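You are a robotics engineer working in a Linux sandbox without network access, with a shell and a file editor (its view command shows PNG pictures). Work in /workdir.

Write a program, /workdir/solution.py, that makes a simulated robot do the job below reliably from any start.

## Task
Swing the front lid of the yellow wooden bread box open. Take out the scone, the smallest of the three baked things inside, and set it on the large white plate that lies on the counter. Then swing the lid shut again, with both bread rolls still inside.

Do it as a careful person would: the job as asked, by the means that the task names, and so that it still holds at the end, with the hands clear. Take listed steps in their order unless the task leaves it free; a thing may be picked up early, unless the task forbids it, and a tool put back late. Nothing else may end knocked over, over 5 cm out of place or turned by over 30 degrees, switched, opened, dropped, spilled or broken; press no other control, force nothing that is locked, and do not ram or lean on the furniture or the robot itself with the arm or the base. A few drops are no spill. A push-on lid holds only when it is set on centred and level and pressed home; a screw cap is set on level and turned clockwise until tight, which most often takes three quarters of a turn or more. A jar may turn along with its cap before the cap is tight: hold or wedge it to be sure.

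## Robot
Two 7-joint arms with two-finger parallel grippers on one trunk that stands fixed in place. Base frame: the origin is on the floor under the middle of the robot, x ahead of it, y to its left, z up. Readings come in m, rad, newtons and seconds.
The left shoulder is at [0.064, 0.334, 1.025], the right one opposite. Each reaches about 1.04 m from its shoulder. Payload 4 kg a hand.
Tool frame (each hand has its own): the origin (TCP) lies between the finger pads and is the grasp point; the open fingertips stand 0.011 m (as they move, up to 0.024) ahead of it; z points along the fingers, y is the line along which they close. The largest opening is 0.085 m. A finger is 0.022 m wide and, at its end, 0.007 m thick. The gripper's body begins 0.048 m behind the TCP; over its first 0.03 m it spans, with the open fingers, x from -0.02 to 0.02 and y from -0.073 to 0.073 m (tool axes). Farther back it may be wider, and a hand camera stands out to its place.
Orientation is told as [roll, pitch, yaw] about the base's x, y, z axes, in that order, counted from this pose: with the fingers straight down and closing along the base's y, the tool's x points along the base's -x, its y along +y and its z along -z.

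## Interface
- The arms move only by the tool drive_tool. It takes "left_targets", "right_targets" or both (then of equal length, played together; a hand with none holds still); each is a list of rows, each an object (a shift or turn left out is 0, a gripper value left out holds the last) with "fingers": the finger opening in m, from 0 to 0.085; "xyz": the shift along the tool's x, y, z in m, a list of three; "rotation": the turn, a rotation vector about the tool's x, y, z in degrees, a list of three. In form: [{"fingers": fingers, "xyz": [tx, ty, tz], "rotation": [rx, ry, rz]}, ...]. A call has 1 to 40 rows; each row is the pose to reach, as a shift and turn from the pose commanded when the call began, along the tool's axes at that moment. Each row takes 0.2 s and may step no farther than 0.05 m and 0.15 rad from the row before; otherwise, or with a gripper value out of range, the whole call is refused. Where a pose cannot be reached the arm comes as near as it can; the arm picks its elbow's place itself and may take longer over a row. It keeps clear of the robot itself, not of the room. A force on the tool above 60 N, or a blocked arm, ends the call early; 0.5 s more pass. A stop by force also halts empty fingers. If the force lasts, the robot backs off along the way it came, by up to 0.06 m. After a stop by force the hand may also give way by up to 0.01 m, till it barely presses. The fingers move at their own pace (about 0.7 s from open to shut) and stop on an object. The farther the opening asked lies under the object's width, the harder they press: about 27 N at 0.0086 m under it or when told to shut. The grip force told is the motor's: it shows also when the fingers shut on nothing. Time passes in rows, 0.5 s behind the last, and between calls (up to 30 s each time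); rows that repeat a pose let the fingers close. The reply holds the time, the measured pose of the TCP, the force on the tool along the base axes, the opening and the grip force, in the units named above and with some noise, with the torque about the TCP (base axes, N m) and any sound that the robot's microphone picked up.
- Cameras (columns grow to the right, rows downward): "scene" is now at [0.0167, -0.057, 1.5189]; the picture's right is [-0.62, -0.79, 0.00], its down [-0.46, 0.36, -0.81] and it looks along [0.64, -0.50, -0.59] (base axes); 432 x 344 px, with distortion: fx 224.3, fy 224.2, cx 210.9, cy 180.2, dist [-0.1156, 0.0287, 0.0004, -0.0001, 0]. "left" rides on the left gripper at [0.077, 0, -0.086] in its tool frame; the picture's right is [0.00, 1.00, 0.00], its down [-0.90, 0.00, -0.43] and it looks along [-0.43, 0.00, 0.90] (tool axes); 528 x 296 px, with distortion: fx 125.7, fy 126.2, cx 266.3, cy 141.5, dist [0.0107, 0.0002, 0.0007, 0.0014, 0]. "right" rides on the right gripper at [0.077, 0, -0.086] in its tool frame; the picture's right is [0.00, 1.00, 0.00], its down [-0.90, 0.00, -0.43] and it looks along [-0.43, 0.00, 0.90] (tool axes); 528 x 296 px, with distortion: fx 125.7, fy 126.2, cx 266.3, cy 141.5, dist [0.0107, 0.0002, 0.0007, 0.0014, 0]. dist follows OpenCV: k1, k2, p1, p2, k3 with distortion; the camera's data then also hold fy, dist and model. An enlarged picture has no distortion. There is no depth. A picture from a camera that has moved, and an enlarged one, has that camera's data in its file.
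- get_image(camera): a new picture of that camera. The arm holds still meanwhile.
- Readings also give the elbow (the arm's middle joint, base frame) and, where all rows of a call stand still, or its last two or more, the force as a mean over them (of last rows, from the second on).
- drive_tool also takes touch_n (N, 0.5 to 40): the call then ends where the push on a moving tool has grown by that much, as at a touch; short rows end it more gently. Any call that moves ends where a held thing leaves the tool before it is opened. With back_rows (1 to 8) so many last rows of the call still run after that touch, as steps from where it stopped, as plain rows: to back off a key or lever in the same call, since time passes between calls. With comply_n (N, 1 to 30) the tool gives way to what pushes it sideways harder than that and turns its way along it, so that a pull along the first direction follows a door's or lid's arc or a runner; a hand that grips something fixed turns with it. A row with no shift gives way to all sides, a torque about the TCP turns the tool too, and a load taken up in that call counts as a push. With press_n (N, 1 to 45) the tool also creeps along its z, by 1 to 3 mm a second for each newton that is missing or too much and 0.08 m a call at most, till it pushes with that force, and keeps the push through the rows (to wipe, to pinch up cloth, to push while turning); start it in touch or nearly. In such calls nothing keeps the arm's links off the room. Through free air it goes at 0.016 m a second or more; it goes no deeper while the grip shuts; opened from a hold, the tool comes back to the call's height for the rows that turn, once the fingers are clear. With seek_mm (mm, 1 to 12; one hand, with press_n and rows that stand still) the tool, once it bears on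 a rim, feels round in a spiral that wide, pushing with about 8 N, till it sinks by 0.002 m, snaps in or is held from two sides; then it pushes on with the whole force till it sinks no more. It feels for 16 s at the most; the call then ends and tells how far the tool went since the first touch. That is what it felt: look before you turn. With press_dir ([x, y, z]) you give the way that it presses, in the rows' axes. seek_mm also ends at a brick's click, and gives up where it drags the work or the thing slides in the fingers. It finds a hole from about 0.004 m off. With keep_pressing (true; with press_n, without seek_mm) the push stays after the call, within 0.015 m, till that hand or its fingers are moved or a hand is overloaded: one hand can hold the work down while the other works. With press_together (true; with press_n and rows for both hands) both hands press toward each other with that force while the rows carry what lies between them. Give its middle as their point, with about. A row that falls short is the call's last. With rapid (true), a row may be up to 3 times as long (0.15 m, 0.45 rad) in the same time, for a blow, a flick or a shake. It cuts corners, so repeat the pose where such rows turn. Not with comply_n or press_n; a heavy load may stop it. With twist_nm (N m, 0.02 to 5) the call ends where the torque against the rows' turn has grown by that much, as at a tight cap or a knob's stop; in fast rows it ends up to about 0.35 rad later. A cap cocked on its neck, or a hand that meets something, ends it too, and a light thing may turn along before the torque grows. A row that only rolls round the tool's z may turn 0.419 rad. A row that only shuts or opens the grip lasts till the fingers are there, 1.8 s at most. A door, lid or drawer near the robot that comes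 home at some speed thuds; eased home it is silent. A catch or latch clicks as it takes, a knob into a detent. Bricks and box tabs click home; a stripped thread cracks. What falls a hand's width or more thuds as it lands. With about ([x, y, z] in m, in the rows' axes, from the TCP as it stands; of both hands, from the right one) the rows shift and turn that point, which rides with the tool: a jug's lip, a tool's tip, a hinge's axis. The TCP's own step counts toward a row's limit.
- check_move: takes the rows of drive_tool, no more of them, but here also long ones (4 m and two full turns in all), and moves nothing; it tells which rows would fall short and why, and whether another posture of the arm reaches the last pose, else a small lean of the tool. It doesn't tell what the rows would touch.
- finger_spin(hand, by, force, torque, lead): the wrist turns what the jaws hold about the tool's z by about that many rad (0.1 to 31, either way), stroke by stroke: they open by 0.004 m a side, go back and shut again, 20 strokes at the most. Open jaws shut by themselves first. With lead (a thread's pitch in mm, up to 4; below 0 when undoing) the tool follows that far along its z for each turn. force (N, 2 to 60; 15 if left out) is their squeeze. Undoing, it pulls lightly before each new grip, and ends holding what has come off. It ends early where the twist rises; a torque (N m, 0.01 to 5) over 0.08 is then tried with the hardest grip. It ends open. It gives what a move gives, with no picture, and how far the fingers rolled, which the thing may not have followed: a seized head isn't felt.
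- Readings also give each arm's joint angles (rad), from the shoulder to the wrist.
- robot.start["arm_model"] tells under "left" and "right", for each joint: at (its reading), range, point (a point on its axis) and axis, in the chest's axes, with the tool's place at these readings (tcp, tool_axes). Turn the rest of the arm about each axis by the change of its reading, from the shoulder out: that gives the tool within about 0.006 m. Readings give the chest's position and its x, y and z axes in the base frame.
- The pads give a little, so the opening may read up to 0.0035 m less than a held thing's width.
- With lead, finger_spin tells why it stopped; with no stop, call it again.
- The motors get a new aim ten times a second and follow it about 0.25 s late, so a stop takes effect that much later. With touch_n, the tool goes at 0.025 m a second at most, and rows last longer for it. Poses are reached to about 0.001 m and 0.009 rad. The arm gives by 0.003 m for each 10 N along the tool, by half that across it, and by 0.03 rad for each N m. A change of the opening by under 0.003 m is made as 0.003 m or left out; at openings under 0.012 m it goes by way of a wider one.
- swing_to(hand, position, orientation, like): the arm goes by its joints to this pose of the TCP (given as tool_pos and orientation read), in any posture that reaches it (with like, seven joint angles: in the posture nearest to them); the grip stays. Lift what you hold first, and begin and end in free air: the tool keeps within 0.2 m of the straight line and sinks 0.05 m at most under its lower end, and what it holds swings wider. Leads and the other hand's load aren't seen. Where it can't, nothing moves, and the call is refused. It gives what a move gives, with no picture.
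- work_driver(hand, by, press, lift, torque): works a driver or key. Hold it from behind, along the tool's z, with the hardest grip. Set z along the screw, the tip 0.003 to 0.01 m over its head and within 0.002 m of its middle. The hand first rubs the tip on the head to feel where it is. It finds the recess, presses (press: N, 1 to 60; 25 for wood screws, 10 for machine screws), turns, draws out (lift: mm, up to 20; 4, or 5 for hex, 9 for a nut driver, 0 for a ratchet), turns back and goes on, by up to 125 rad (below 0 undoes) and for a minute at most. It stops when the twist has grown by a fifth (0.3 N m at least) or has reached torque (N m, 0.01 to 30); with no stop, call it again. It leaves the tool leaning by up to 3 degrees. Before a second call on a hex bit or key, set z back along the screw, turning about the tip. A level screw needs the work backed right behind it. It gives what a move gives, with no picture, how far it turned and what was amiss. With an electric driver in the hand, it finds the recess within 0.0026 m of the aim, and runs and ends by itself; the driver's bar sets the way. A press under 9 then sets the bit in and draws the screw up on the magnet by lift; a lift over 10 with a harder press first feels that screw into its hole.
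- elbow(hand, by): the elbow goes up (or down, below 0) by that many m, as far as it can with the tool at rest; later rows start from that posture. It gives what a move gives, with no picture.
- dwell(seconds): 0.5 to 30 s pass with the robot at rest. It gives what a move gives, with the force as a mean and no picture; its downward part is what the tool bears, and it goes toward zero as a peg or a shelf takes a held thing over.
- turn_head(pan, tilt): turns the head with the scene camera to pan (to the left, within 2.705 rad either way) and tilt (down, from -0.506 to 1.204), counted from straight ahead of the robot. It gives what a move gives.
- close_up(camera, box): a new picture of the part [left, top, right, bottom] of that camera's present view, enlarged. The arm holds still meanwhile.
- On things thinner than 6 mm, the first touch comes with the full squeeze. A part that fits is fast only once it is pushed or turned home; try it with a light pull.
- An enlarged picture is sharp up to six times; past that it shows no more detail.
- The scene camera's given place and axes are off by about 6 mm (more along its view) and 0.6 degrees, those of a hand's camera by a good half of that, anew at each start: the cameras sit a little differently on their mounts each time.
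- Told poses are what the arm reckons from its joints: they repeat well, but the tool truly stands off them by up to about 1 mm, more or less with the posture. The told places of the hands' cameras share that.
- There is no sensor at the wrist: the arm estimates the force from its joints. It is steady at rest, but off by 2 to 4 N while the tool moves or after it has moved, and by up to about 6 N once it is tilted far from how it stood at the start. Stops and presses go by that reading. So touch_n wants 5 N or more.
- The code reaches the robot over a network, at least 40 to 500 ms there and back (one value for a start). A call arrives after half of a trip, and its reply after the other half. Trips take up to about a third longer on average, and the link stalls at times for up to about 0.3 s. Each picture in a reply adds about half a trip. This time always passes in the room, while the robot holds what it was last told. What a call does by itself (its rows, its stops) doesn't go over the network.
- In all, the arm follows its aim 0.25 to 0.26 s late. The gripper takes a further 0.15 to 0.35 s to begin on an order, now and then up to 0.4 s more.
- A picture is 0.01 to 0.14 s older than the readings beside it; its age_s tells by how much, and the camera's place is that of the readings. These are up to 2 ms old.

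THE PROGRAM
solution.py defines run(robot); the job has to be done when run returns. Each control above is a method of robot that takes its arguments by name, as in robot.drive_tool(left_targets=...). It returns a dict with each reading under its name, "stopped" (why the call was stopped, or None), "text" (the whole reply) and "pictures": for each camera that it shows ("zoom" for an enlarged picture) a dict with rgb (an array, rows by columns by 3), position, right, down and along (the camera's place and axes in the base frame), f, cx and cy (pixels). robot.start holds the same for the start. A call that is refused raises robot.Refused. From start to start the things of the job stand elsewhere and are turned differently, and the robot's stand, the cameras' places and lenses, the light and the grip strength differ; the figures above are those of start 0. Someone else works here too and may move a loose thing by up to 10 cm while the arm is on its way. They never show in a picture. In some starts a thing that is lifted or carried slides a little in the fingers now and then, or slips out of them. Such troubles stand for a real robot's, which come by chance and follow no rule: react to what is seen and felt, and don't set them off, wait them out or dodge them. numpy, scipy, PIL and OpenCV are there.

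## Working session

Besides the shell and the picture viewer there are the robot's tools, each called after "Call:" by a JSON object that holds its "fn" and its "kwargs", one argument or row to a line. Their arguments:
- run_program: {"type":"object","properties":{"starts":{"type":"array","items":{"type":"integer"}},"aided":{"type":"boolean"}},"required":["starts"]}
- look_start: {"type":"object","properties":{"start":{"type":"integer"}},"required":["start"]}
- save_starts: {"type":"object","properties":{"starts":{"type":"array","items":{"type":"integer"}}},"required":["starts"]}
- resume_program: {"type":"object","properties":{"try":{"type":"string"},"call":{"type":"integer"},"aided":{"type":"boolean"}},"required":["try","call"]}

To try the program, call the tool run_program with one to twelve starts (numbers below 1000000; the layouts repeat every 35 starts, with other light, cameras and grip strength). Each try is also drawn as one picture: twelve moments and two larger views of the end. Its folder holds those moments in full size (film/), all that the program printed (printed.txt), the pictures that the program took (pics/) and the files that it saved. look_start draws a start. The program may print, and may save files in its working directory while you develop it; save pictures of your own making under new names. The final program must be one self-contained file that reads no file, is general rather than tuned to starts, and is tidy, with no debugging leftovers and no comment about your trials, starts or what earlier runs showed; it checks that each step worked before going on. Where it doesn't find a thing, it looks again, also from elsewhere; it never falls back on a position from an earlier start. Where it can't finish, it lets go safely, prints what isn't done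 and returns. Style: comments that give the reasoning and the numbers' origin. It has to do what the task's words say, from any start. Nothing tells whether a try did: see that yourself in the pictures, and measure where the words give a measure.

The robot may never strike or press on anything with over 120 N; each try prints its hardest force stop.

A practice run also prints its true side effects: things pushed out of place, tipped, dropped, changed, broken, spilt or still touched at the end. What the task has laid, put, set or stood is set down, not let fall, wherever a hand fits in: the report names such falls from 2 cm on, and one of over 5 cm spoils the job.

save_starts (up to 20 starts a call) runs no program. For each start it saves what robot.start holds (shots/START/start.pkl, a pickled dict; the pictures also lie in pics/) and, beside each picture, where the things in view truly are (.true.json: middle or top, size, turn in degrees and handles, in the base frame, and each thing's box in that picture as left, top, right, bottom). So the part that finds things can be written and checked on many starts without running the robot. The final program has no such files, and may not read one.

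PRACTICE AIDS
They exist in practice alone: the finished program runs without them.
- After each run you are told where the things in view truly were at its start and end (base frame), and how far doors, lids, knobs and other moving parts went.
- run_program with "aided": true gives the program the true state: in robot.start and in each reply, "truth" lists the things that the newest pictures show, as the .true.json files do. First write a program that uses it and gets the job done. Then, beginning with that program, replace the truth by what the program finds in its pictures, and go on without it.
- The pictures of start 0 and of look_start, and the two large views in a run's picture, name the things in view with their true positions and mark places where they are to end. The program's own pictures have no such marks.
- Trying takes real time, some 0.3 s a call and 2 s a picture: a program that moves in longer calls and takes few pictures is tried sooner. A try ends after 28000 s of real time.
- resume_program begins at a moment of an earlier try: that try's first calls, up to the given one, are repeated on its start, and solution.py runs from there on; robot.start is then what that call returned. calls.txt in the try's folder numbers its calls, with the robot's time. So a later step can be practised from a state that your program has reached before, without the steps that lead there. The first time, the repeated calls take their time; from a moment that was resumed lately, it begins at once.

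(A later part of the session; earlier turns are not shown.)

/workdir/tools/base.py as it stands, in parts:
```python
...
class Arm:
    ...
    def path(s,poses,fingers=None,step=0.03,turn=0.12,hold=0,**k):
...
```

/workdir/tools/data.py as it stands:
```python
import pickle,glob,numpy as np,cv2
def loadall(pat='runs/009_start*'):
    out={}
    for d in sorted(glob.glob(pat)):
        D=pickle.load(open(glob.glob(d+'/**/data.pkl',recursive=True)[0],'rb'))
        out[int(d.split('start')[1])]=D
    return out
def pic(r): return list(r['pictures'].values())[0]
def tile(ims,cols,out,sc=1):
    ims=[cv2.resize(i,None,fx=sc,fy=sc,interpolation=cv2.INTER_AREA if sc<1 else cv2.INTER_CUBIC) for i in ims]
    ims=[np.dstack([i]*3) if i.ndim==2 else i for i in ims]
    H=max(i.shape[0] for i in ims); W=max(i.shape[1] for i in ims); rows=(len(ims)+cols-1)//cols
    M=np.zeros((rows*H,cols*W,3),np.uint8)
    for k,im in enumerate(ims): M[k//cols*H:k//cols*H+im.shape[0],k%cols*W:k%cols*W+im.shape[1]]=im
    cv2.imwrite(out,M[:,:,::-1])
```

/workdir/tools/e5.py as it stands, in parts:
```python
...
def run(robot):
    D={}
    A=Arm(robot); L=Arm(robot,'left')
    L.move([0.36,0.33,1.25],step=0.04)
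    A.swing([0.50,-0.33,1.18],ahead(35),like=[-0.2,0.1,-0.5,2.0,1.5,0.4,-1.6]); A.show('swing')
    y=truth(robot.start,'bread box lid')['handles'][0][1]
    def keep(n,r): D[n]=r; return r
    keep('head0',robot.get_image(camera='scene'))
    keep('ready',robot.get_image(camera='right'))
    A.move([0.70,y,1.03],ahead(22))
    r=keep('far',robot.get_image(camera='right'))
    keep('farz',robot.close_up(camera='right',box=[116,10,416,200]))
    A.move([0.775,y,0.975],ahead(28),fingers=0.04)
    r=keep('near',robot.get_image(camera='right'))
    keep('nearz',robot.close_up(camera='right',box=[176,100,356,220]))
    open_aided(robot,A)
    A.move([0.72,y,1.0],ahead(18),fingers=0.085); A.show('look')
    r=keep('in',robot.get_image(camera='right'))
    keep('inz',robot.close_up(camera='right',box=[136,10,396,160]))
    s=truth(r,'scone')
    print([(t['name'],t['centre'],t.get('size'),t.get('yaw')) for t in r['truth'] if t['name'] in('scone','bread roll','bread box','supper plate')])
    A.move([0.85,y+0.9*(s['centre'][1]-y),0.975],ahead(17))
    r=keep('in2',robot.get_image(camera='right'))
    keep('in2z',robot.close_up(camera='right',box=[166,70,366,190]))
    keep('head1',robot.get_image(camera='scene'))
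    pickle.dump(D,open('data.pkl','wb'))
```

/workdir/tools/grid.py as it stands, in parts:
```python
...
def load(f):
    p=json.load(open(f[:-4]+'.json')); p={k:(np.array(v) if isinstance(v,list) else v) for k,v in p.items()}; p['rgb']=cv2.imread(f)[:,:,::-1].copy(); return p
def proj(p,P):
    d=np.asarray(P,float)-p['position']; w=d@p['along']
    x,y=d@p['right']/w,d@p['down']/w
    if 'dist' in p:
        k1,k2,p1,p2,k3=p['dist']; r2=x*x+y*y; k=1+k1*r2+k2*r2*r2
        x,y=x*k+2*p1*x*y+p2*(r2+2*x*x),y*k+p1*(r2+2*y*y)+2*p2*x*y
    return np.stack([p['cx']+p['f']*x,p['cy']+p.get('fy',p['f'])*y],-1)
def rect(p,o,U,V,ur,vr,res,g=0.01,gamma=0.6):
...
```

View /workdir/view/a.png

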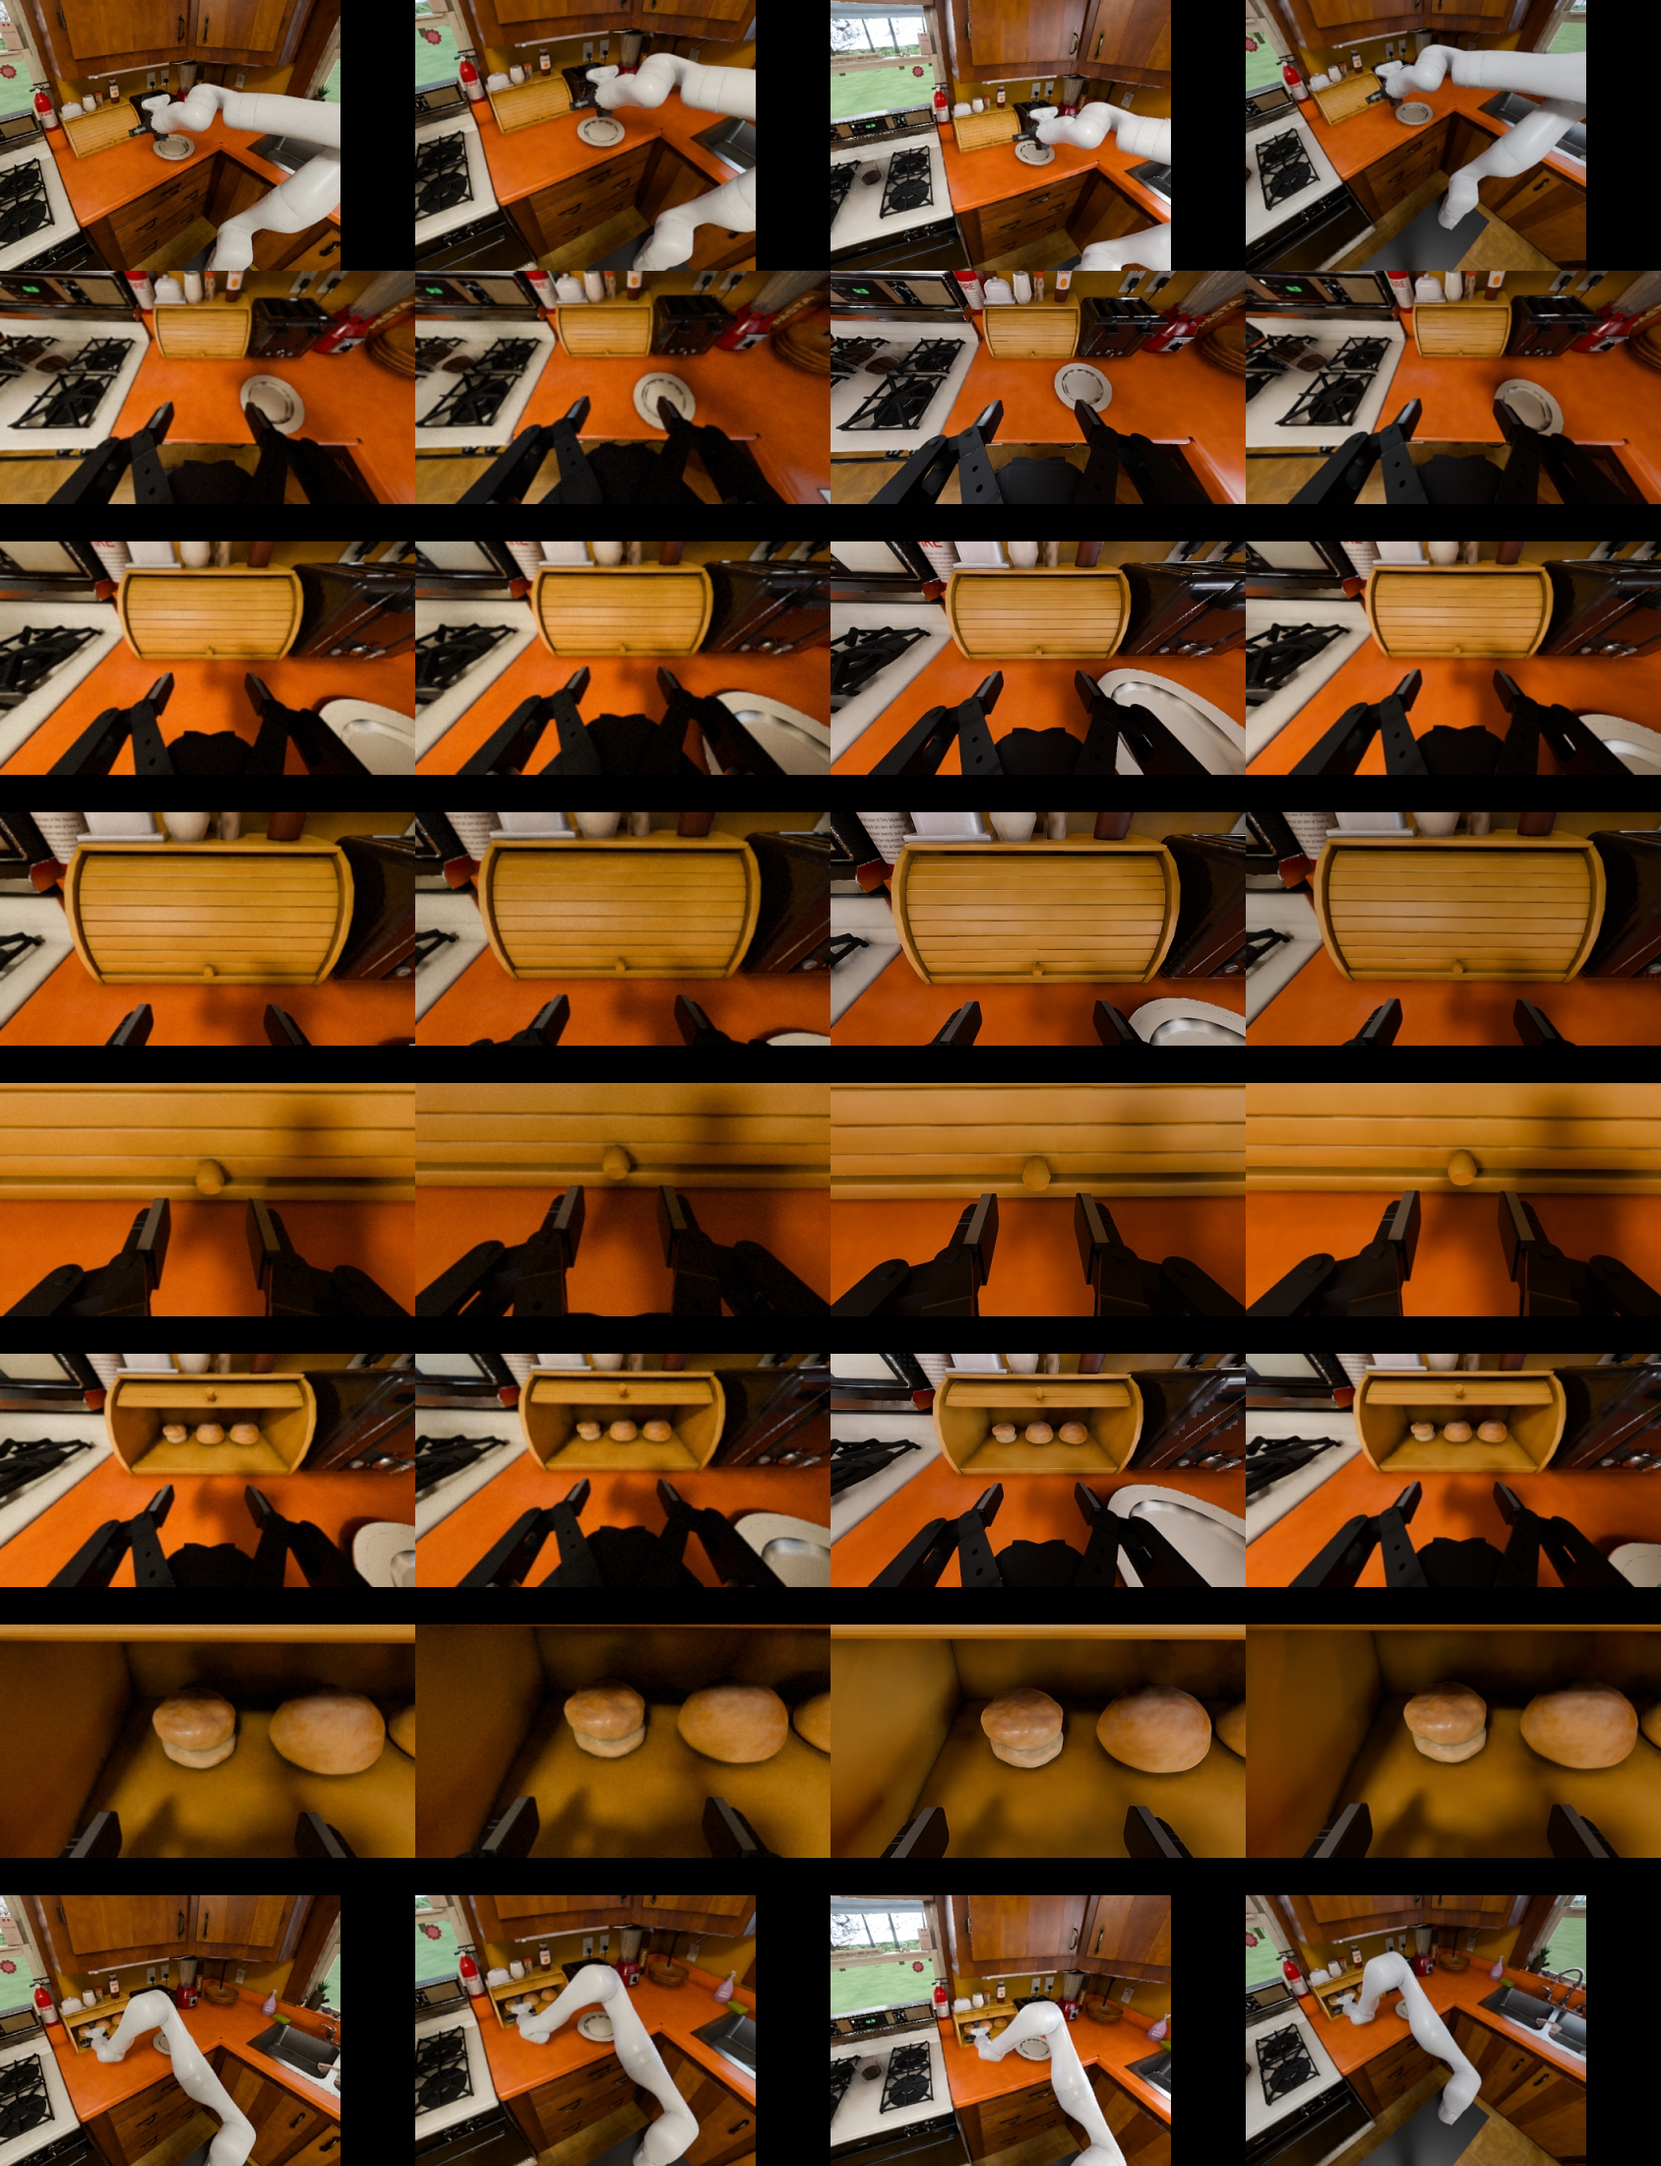

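```bash
cd /workdir; python3 - <<'E'
import sys; sys.path.insert(0,'tools')
from data import *
from grid import rect,proj
A=loadall()
def piv(D): return np.array([t for t in D['ready']['truth'] if t['name']=='bread box lid'][0]['pivot'])
ims=[]
D=A[22]; o=piv(D)
ims.append(rect(pic(D['inz']),o+[0,0.185,0],[1,0,0],[0,0,1],(-0.19,0.03),(-0.04,0.18),0.0004,gamma=0.8))
ims.append(rect(pic(D['in']),o+[0,-0.185,0],[1,0,0],[0,0,1],(-0.19,0.03),(-0.04,0.18),0.0004,gamma=0.8))
ims.append(rect(pic(D['farz']),o+[0,0.2,0],[1,0,0],[0,0,1],(-0.19,0.03),(-0.04,0.18),0.0004,gamma=0.8))
def cyl(p,o,r):
    a=np.radians(np.arange(100,-10,-0.2)); v=np.arange(0.22,-0.22,-0.0008)
    P=o+np.stack(np.broadcast_arrays(-r*np.cos(a)[:,None],v[None],r*np.sin(a)[:,None]),-1)
    uv=proj(p,P).astype(np.float32)
    im=cv2.remap(p['rgb'][:,:,::-1],uv[...,0],uv[...,1],cv2.INTER_CUBIC)
    for d in range(0,100,10): cv2.putText(im,'-'+str(d),(0,int((100-d)/0.2)+4),0,0.4,(0,255,0),1)
    return im
ims+=[cyl(pic(D['farz']),o,0.152),cyl(pic(D['near']),o,0.152),cyl(pic(D['inz']),o,0.152)]
tile([i[:,:,::-1] for i in ims],3,'view/a.png')
E
```

```text
(no output)
```

View /workdir/view/a.png

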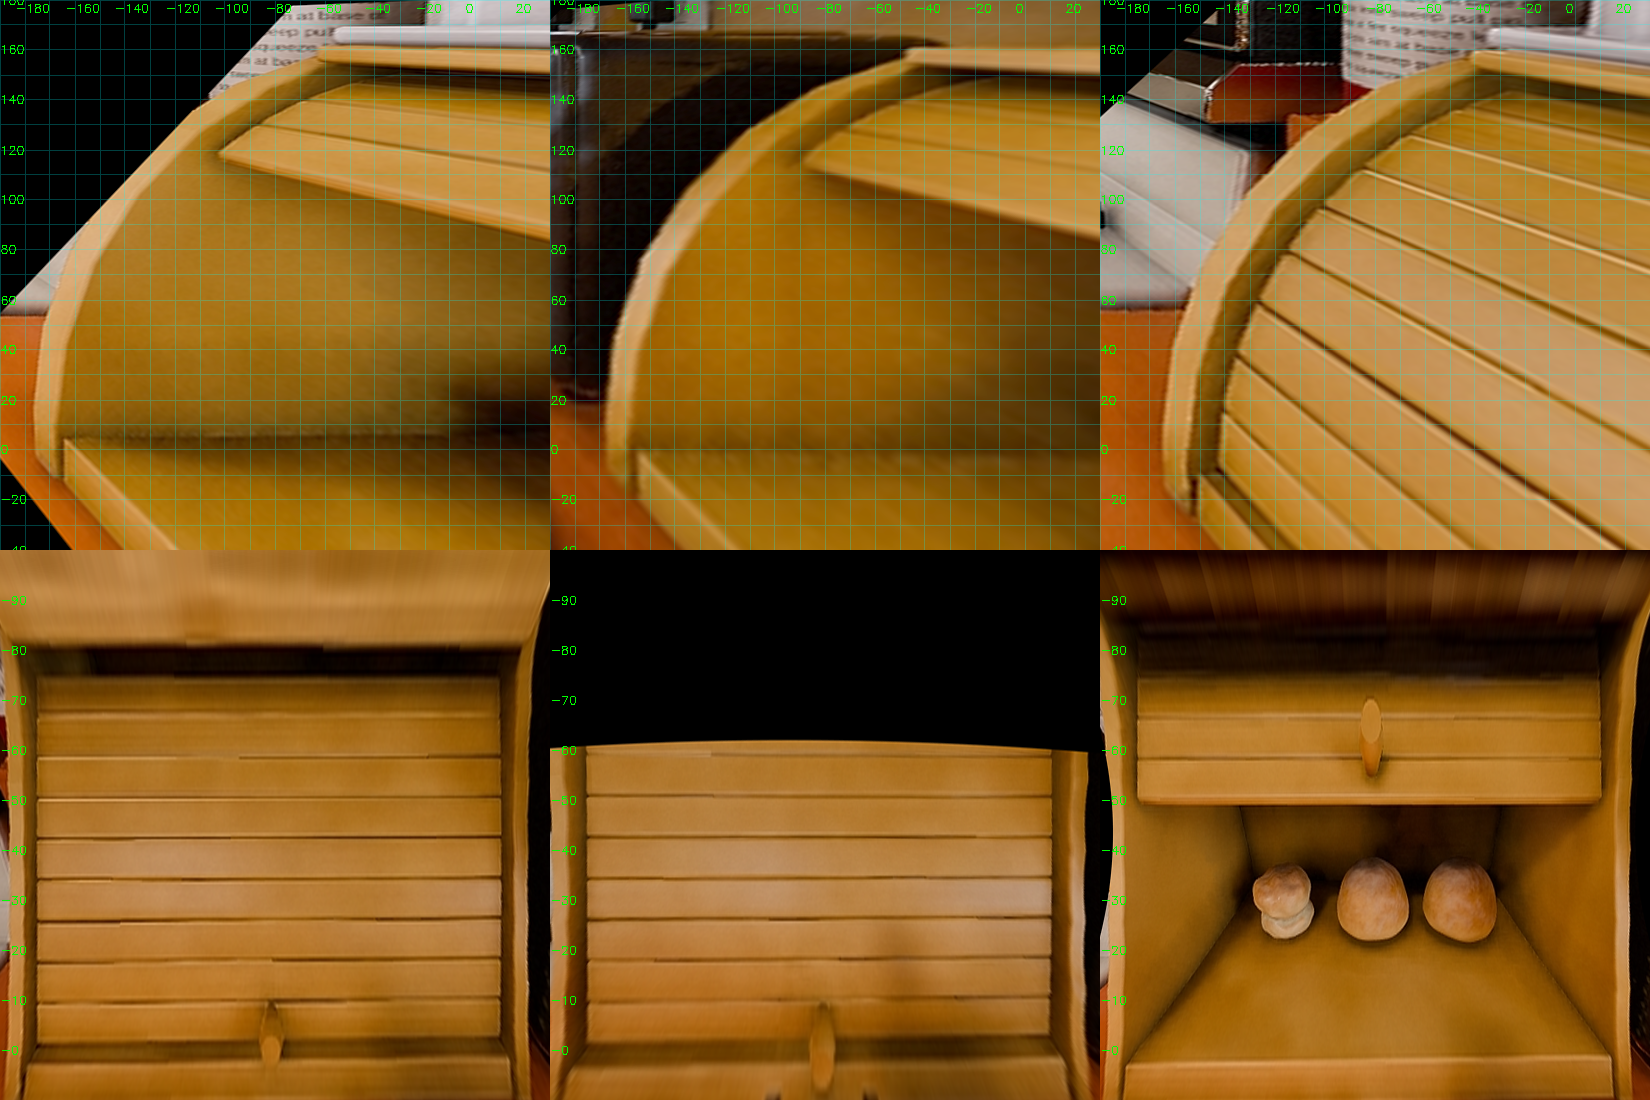

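```bash
cd /workdir; python3 - <<'E'
import sys; sys.path.insert(0,'tools')
from data import *
from grid import rect,proj
A=loadall()
rng=np.random.default_rng(0)
def T(r,n): return [t for t in r['truth'] if t['name']==n][0]
def samp(p,P):
    im=cv2.GaussianBlur(p['rgb'].astype(np.float32),(0,0),0.8)
    uv=proj(p,P).round().astype(int); H,W=im.shape[:2]
    ok=(uv[:,0]>=0)&(uv[:,0]<W)&(uv[:,1]>=0)&(uv[:,1]<H); uv=uv[ok]
    c=im[uv[:,1],uv[:,0]]; R,G,B=c.T
    f=lambda x,d=2:'/'.join(f'{v:.{d}f}'.lstrip('0') for v in np.percentile(x,[5,50,95]))
    return f"R{f(R,0)} h{f((G-B)/(R-B+1e-3))} b{f(B/(R+1))}"
for s,D in A.items():
    o=np.array(T(D['ready'],'bread box lid')['pivot']); n=400
    a=rng.uniform(0.1,1.1,n); lid=o+np.c_[-0.152*np.cos(a),rng.uniform(-.17,.17,n),0.152*np.sin(a)]
    cnt=o+np.c_[rng.uniform(-0.19,-0.165,n),rng.uniform(-.2,.2,n),-0.022+0*a]
    fl=o+np.c_[rng.uniform(-0.15,-0.07,n),rng.uniform(-.17,.17,n),-0.002+0*a]
    sc=np.array(T(D['in'],'scone')['centre'])+rng.uniform(-1,1,(n,3))*[0.012,0.02,0.014]
    a=rng.uniform(0,6.3,n); pl=np.array(T(D['ready'],'supper plate')['centre'])+np.c_[0.1*np.cos(a),0.1*np.sin(a),0.01+0*a]
    print(s,'lid',samp(pic(D['farz']),lid),'|cnt',samp(pic(D['farz']),cnt),'|fl',samp(pic(D['inz']),fl),'|sc',samp(pic(D['inz']),sc),'|sc2',samp(pic(D['in2z']),sc))
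ims=[]
for s in [0,9,22,8,1,5]:
  for n in ['inz','in2z']:
    im=cv2.GaussianBlur(pic(A[s][n])['rgb'].astype(np.float32),(0,0),1.2); R,G,B=im.transpose(2,0,1)
    ims.append(np.clip(B/(R+15)*500,0,255).astype(np.uint8))
tile(ims,4,'view/a.png',0.8)
E
```

```text
0 lid R172/198/212 h.53/.58/.62 b.04/.16/.38 |cnt R108/165/206 h.33/.39/.43 b.00/.01/.02 |fl R153/172/179 h.60/.61/.62 b.01/.08/.16 |sc R149/173/193 h.48/.51/.55 b.17/.30/.44 |sc2 R135/166/187 h.47/.50/.54 b.13/.29/.49
1 lid R128/151/166 h.53/.58/.62 b.01/.11/.37 |cnt R76/117/162 h.30/.36/.41 b.00/.01/.03 |fl R145/163/171 h.60/.61/.62 b.00/.08/.15 |sc R139/166/187 h.47/.52/.56 b.22/.34/.51 |sc2 R122/149/169 h.46/.49/.55 b.21/.33/.53
12 lid R155/181/196 h.52/.57/.61 b.05/.19/.40 |cnt R113/148/185 h.34/.37/.41 b.00/.01/.02 |fl R136/156/164 h.58/.60/.62 b.00/.02/.06 |sc R139/174/188 h.47/.50/.54 b.19/.37/.45 |sc2 R133/165/187 h.46/.50/.55 b.05/.27/.52
22 lid R146/178/190 h.51/.55/.59 b.13/.24/.42 |cnt R95/138/175 h.32/.37/.40 b.00/.00/.02 |fl R145/165/174 h.58/.59/.61 b.01/.10/.21 |sc R143/183/195 h.43/.46/.52 b.32/.46/.57 |sc2 R134/159/186 h.42/.44/.50 b.21/.39/.60
24 lid R178/198/207 h.54/.56/.59 b.24/.36/.51 |cnt R143/172/198 h.38/.41/.43 b.00/.01/.14 |fl R142/167/172 h.59/.60/.62 b.01/.18/.26 |sc R161/192/199 h.47/.49/.57 b.40/.57/.66 |sc2 R153/177/193 h.46/.48/.55 b.30/.47/.68
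5 lid R135/170/184 h.52/.57/.61 b.07/.20/.44 |cnt R91/135/175 h.33/.38/.42 b.00/.00/.01 |fl R157/171/176 h.59/.60/.62 b.06/.18/.24 |sc R140/169/190 h.45/.50/.54 b.21/.36/.51 |sc2 R136/167/187 h.45/.47/.52 b.23/.36/.56
8 lid R131/159/172 h.52/.56/.59 b.02/.18/.39 |cnt R88/129/171 h.32/.37/.41 b.00/.00/.03 |fl R156/173/186 h.57/.60/.61 b.01/.12/.22 |sc R165/186/200 h.46/.50/.54 b.32/.39/.57 |sc2 R148/173/189 h.45/.48/.55 b.27/.37/.58
9 lid R148/177/194 h.54/.58/.62 b.01/.12/.34 |cnt R96/141/191 h.32/.37/.41 b.00/.01/.09 |fl R147/165/181 h.56/.62/.63 b.00/.04/.14 |sc R138/172/189 h.50/.53/.57 b.24/.33/.52 |sc2 R140/170/191 h.48/.52/.58 b.23/.31/.49
```

View /workdir/view/a.png

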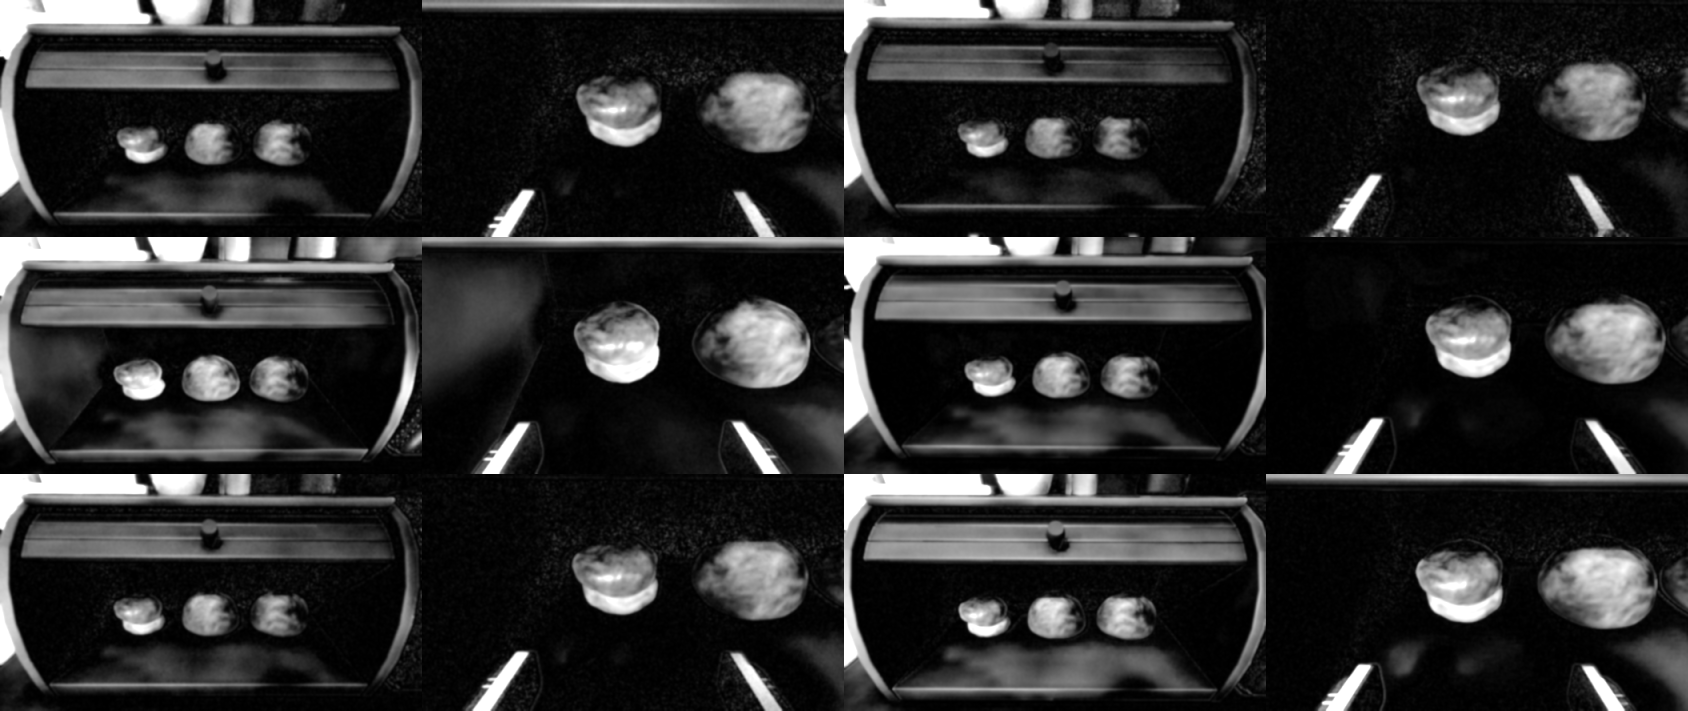

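```bash
cd /workdir; mkdir -p src; cat > src/p1.py <<'E'
import cv2
import numpy as np
from scipy.ndimage import gaussian_filter1d, map_coordinates
from scipy.optimize import least_squares
from scipy.spatial.transform import Rotation

X, Y, Z = np.eye(3)
FINGERS_DOWN = np.diag([-1.0, 1.0, -1.0])

FOOT_X, FOOT_Z = -0.1575, -0.022
SIDE_Y, SIDE_R, SIDE_X, SIDE_Z = 0.2, 0.16, 0.0, 0.0
PAD_TIP, PAD_HALF, PAD_LOW, PAD_OUT = 0.011, 0.011, 0.011, 0.0


def unit(v):
    return v / np.linalg.norm(v, axis=-1, keepdims=True)


def ramp(value, zero, one):
    return np.clip((value - zero) / (one - zero), 0.0, 1.0)


def turned(axis, degrees):
    return Rotation.from_rotvec(np.radians(degrees) * axis).as_matrix()


def tool_pose(reading, side):
    turn = Rotation.from_euler("xyz", reading[side + "_orientation"]).as_matrix()
    return np.array(reading[side + "_tool_pos"]), turn @ FINGERS_DOWN


class View:
    def __init__(self, picture, shift=np.zeros(3)):
        self.picture = picture
        self.axes = np.column_stack([picture[k] for k in ("right", "down", "along")])
        self.position = picture["position"] + self.axes @ shift
        self.rgb = cv2.GaussianBlur(picture["rgb"].astype(np.float32), (0, 0), 0.8)
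        self.red, green, self.blue = self.rgb.transpose(2, 0, 1)
        self.hue = (green - self.blue) / np.maximum(self.red - self.blue, 10.0)
        self.pale = self.blue / (self.red + 10.0)

    def project(self, points):
        p = self.picture
        local = (points - self.position) @ self.axes
        depth = np.maximum(local[..., 2], 1e-3)
        x, y = local[..., 0] / depth, local[..., 1] / depth
        if "dist" in p:
            k1, k2, p1, p2, _ = p["dist"]
            r2 = x * x + y * y
            gain = 1 + k1 * r2 + k2 * r2 * r2
            x, y = (x * gain + 2 * p1 * x * y + p2 * (r2 + 2 * x * x),
                    y * gain + 2 * p2 * x * y + p1 * (r2 + 2 * y * y))
        return np.stack([p["cx"] + p["f"] * x, p["cy"] + p.get("fy", p["f"]) * y], axis=-1)

    def at_pixels(self, image, pixels):
        return map_coordinates(image, [pixels[..., 1], pixels[..., 0]], order=1, cval=np.nan)

    def at(self, image, points):
        return self.at_pixels(image, self.project(points))

    def wood(self):
        return ramp(self.hue, 0.40, 0.56) * ramp(self.pale, 0.72, 0.52) * ramp(self.red, 50, 110)

    def outward(self, points, tangents, away):
        normals = unit(np.cross(tangents, points - self.position))
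        return normals * np.sign(np.sum(normals * away, axis=-1, keepdims=True))

    def find_edges(self, image, points, normals, reach, least):
        pixels = self.project(points)
        across = unit(normals @ self.axes[:, :2])
        span = reach * self.picture["f"] / ((points - self.position) @ self.axes[:, 2])
        widest = int(np.clip(span.max(), 2, 60)) + 3
        steps = np.arange(-widest, widest + 0.1, 0.5)
        profile = self.at_pixels(image, pixels[:, None] + steps[:, None] * across[:, None])
        fall = np.nan_to_num(-2 * gaussian_filter1d(profile, 1.5, axis=1, order=1, mode="nearest"))
        weighted = fall * ramp(np.abs(steps) / np.maximum(span, 2)[:, None], 1.6, 0.4)
        best = np.clip(weighted.argmax(axis=1), 1, len(steps) - 2)
        before, peak, after = (fall[np.arange(len(best)), best + k] for k in (-1, 0, 1))
        offset = steps[best] + 0.25 * np.clip((after - before) / np.maximum(2 * peak - before - after, 1e-6), -1, 1)
        return pixels + offset[:, None] * across, across, peak > least


def fit_outline(outline, guess, spread, views, images, reaches, least):
    guess = np.array(guess, float)
    params = guess
    for reach in reaches:
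        found = [view.find_edges(image, *outline(params, view), reach, least) for view, image in zip(views, images)]

        def misses(trial):
            parts = []
            for view, (pixels, across, seen) in zip(views, found):
                points = outline(trial, view)[0]
                per_pixel = (points - view.position) @ view.axes[:, 2] / view.picture["f"]
                parts.append((np.sum((view.project(points) - pixels) * across, axis=1) * per_pixel)[seen])
            return np.concatenate(parts)

        def residuals(trial):
            scaled = misses(trial) / (reach / 4)
            return np.concatenate([np.sign(scaled) * np.sqrt(np.log1p(scaled ** 2)), (trial - guess) / spread])

        params = least_squares(residuals, params, x_scale=spread, max_nfev=15).x
    return params, np.sum(np.abs(misses(params)) < reaches[-1] / 2) / sum(len(f[2]) for f in found)


def pad_outline(pose, opening):
    position, axes = pose
    along = np.linspace(0, 1, 10)[:, None]
    points, tangents, away = [], [], []
    for side in (1, -1):
        y = side * (opening / 2 + PAD_OUT)
        for a, b, out in (([-0.007, y, PAD_TIP], [0.008, y, PAD_TIP], Z),
                          ([-PAD_LOW, y, -0.02], [-PAD_LOW, y, 0.006], -X),
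                          ([PAD_HALF, y + side * 0.002, PAD_TIP], [PAD_HALF, y + side * 0.005, PAD_TIP], Z)):
            a, b = np.array(a), np.array(b)
            points.append(a + along * (b - a))
            tangents.append(np.tile(b - a, (10, 1)))
            away.append(np.tile(out, (10, 1)))
    return position + np.vstack(points) @ axes.T, np.vstack(tangents) @ axes.T, np.vstack(away) @ axes.T


def camera_shift(picture, pose, opening):
    view = View(picture)
    points, tangents, away = pad_outline(pose, opening)
    normals = view.outward(points, tangents, away)
    dark = -np.sqrt(view.red + 10)
    steps = np.arange(-0.010, 0.0101, 0.001)
    shifts = np.stack(np.meshgrid(steps, steps, steps), axis=-1).reshape(-1, 3)
    moved = points - (shifts @ view.axes.T)[:, None]
    contrast = np.nan_to_num(view.at(dark, moved - 0.001 * normals) - view.at(dark, moved + 0.001 * normals))
    guess = shifts[np.minimum(contrast, 4).mean(axis=1).argmax()]
    return fit_outline(lambda shift, _: (points - view.axes @ shift, normals), guess, np.full(3, 0.005),
                       [view], [dark], (0.002, 0.0012), 0.4)


class Box:
    def __init__(self, params):
        self.params = np.array(params, float)
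        self.hinge, self.yaw = self.params[:3], self.params[3]
        self.axes = turned(Z, self.yaw)

    def world(self, local):
        return self.hinge + np.asarray(local) @ self.axes.T

    def local(self, points):
        return (points - self.hinge) @ self.axes


def on_arc(radius, degrees, y):
    angle = np.radians(degrees)
    return np.stack(np.broadcast_arrays(-radius * np.cos(angle), y, radius * np.sin(angle)), axis=-1)


def box_outline(params, view):
    box = Box(params)
    angles = np.linspace(-2, 68, 24)
    foot = np.array([FOOT_X, 0, FOOT_Z]) + np.linspace(-0.18, 0.18, 36)[:, None] * Y
    points = np.vstack([foot] + [on_arc(SIDE_R, angles, side * SIDE_Y) + [SIDE_X, 0, SIDE_Z] for side in (1, -1)])
    tangents = np.vstack([np.tile(Y, (36, 1))] + [on_arc(1.0, angles + 90, 0.0)] * 2)
    away = np.vstack([np.tile(-X - Z, (36, 1)), np.tile(Y, (24, 1)), np.tile(-Y, (24, 1))])
    points = box.world(points)
    return points, view.outward(points, tangents @ box.axes.T, away @ box.axes.T)


def refine_box(box, views, reaches):
    params, share = fit_outline(box_outline, box.params, np.array([0.03, 0.03, 0.03, 5.0]),
                                views, [view.wood() for view in views], reaches, 0.08)
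    return Box(params), share
E
cat > tools/cal.py <<'E'
import sys; sys.path[:0]=['tools','src']
from data import *
import p1
from p1 import *
np.set_printoptions(precision=2,suppress=True,linewidth=160)
A=loadall()
def T(r,n): return [t for t in r['truth'] if t['name']==n][0]
def draw(v,P,col=(0,255,0),im=None):
    im=v.picture['rgb'].copy() if im is None else im
    for u in v.project(P): cv2.circle(im,tuple((u*16).round().astype(int)),10,col,-1,cv2.LINE_AA,4)
    return im
if __name__=='__main__':
  ims=[]
  for s,D in A.items():
    o=np.array(T(D['ready'],'bread box lid')['pivot'])
    pose=tool_pose(D['far'],'right'); w=D['far']['right_grip_width']
    sh,q=camera_shift(pic(D['farz']),pose,w)
    sh2,q2=camera_shift(pic(D['far']),pose,w)
    sh3,q3=camera_shift(pic(D['in']),tool_pose(D['in'],'right'),D['in']['right_grip_width'])
    out=[]
    for names in (['ready'],['farz'],['near'],['in'],['ready','farz','near']):
        b,qq=refine_box(Box([*o,0]),[View(pic(D[n]),sh) for n in names],(0.012,0.006,0.003))
        out.append(f"{(b.hinge-o)*1000} {b.yaw:.1f} {qq:.2f}")
    print(s,sh*1000,round(q,2),sh2*1000,sh3*1000,'\n    ',' | '.join(out))
    v=View(pic(D['farz']),sh)
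    ims.append(draw(v,np.vstack([pad_outline(pose,w)[0],box_outline(b.params,v)[0]])))
  tile(ims[:4],2,'view/a.png',1.6)
E
python3 tools/cal.py
```

```text
Traceback (most recent call last):
  File "/workdir/tools/cal.py", line 16, in <module>
    pose=tool_pose(D['far'],'right'); w=D['far']['right_grip_width']
  File "/workdir/src/p1.py", line 28, in tool_pose
    turn = Rotation.from_euler("xyz", reading[side + "_orientation"]).as_matrix()
                                      ~~~~~~~^^^^^^^^^^^^^^^^^^^^^^^
KeyError: 'right_orientation'
```

View /workdir/view/a.png

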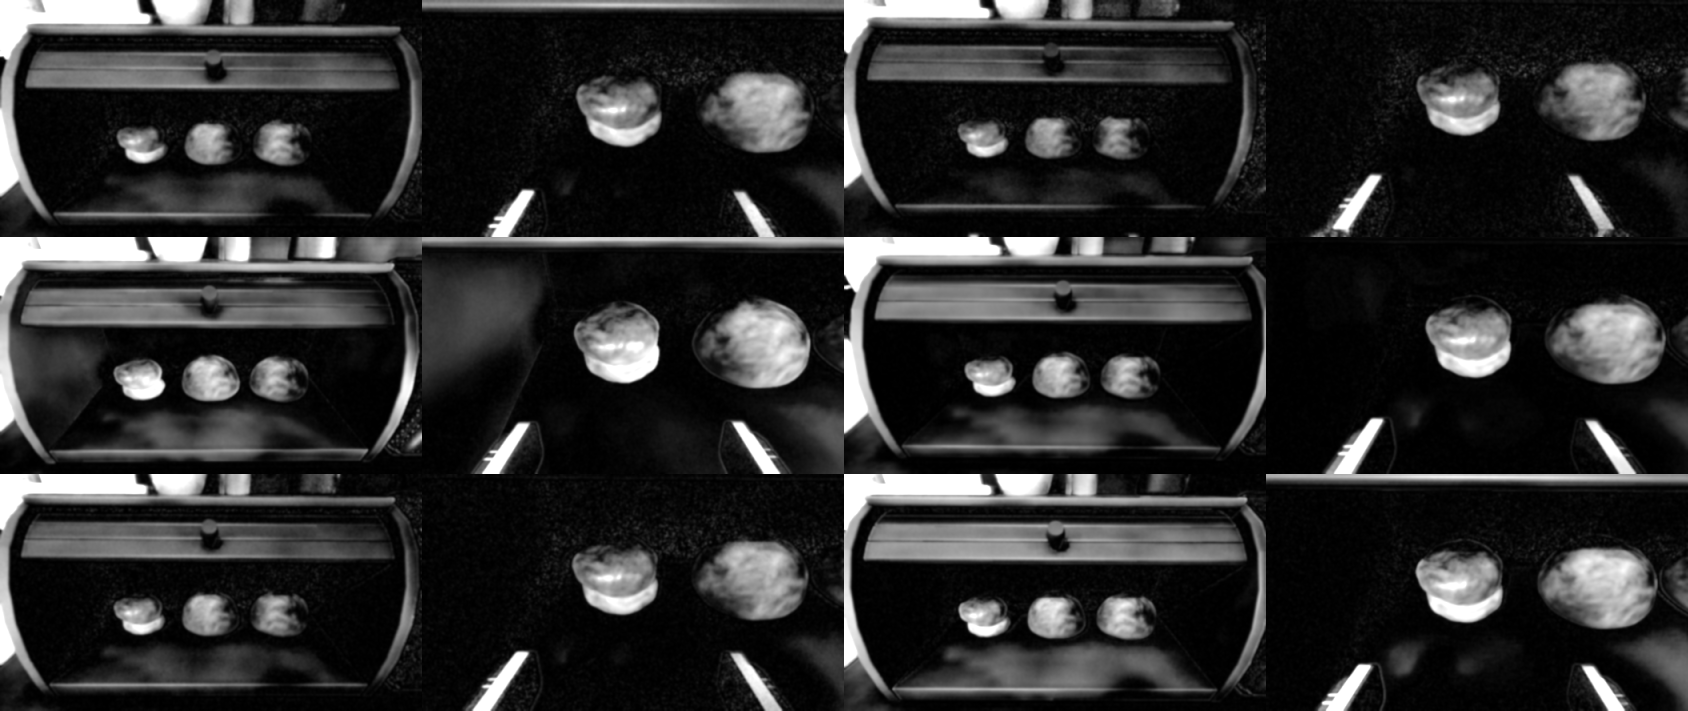

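```bash
cd /workdir; python3 - <<'E'
import sys; sys.path[:0]=['tools','src']
from p1 import *
import pickle
M=[]
for i in range(35):
    s=pickle.load(open(f'shots/{i}/start.pkl','rb')); p,R=tool_pose(s,'right'); v=View(s['pictures']['right'])
    M.append(np.r_[R.T@(v.position-p),(R.T@v.axes).ravel()])
print(np.mean(M,0).round(4),np.std(M,0).round(4))
E
python3 - <<'E'
import re
s=open('/workdir/src/p1.py').read()
s=s.replace('''FOOT_X, FOOT_Z =''','''CAMERA_AT = np.array([0.077, 0.0, -0.0865])
CAMERA_AXES = np.array([[0.0, -0.9029, -0.4298], [1.0, 0.0, 0.0], [0.0, -0.4298, 0.9029]])
FOOT_X, FOOT_Z =''')
s=s.replace('''def pad_outline(pose, opening):
    position, axes = pose
''','''def pad_outline(view, opening):
    axes = view.axes @ CAMERA_AXES.T
    position = view.picture["position"] - axes @ CAMERA_AT
''').replace('camera_shift(picture, pose, opening)','camera_shift(picture, opening)').replace('pad_outline(pose, opening)','pad_outline(view, opening)')
open('/workdir/src/p1.py','w').write(s)
s=open('/workdir/tools/cal.py').read()
s=s.replace("pose=tool_pose(D['far'],'right'); w=D['far']['right_grip_width']","w=0.0852").replace(",pose,w",",w").replace("tool_pose(D['in'],'right'),D['in']['right_grip_width']","w").replace("pad_outline(pose,w)","pad_outline(v,w)")
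open('/workdir/tools/cal.py','w').write(s)
E
python3 tools/cal.py
```

```text
[ 7.700e-02 -1.000e-04 -8.640e-02  1.000e-04 -9.028e-01 -4.301e-01
  1.000e+00  1.000e-04  1.000e-04 -0.000e+00 -4.301e-01  9.028e-01] [0.0006 0.0007 0.0002 0.0009 0.0004 0.0009 0.     0.0008 0.0009 0.0008
 0.0009 0.0004]
0 [ 0.63 -4.74  2.73] 0.67 [ 0.88 -4.94  3.11] [ 0.84 -4.75  2.87] 
     [ 6.72 -3.1   2.77] -0.4 0.96 | [ 5.73 -1.96  2.79] -0.2 0.99 | [ 5.39 -2.1   2.38] -0.1 0.83 | [ 5.15 -1.73  3.67] -0.1 0.95 | [ 5.7  -2.29  2.82] -0.1 0.89
1 [2.67 0.98 3.16] 0.62 [2.81 0.86 3.81] [2.85 0.84 3.93] 
     [6.14 2.22 2.22] -0.2 0.87 | [5.37 2.22 2.29] 0.1 0.95 | [4.76 1.52 1.9 ] 0.1 0.74 | [4.89 1.98 2.16] -0.1 0.93 | [5.31 2.33 2.44] -0.0 0.86
12 [-1.46 -3.29  6.41] 0.67 [-1.31 -3.54  7.05] [-1.33 -3.42  7.37] 
     [ 7.27 -4.72 -0.1 ] 0.1 0.93 | [ 6.64 -2.36  1.24] 0.1 0.98 | [ 6.26 -2.58  0.57] 0.0 0.83 | [ 6.31 -2.44  1.  ] 0.1 0.95 | [ 6.44 -3.35  0.9 ] 0.2 0.83
22 [ 1.94 -2.14  3.35] 0.65 [ 2.11 -1.72  4.06] [ 2.08 -1.83  4.13] 
     [ 7.65  5.98 -1.4 ] 0.7 0.99 | [5.11 3.2  1.04] 0.7 0.94 | [4.98 2.18 1.09] 0.6 0.81 | [5.08 2.73 1.13] 0.7 0.95 | [5.04 3.27 1.2 ] 0.5 0.79
24 [0.77 1.51 0.91] 0.67 [0.88 1.4  1.24] [0.89 1.18 1.36] 
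     [10.17  1.26 -0.35] 0.1 0.94 | [ 6.31  1.67 -0.05] 0.2 0.98 | [ 6.02  1.53 -0.67] 0.2 0.80 | [6.33 1.49 0.03] -0.0 0.90 | [ 6.35  1.61 -0.32] 0.2 0.71
5 [ 1.23 -3.76  7.43] 0.67 [ 0.68 -3.53  9.67] [ 1.44 -3.91  7.91] 
     [7.11 0.12 0.97] -0.5 0.92 | [5.44 0.48 1.41] -0.1 0.98 | [4.84 0.13 1.38] -0.1 0.82 | [5.51 0.12 1.81] -0.1 0.92 | [5.29 0.56 1.68] -0.2 0.82
8 [-2.11 -0.65  3.43] 0.6 [-1.92 -0.88  3.93] [-1.93 -0.85  4.23] 
     [ 9.99 -3.77  3.6 ] -0.3 0.99 | [ 7.42 -3.16  4.86] -0.4 0.99 | [ 6.49 -3.37  4.23] -0.4 0.81 | [ 6.54 -3.02  4.61] -0.6 0.98 | [ 7.41 -3.17  5.05] -0.3 0.83
9 [ 2.15  1.2  -4.2 ] 0.67 [ 2.38  1.03 -3.64] [ 2.3   1.11 -4.01] 
     [6.91 0.46 6.56] -0.1 0.94 | [7.22 6.61 6.76] -0.0 0.99 | [6.74 5.55 5.82] 0.0 0.83 | [6.39 6.01 7.68] -0.2 0.95 | [7.06 6.16 6.47] 0.0 0.73
```

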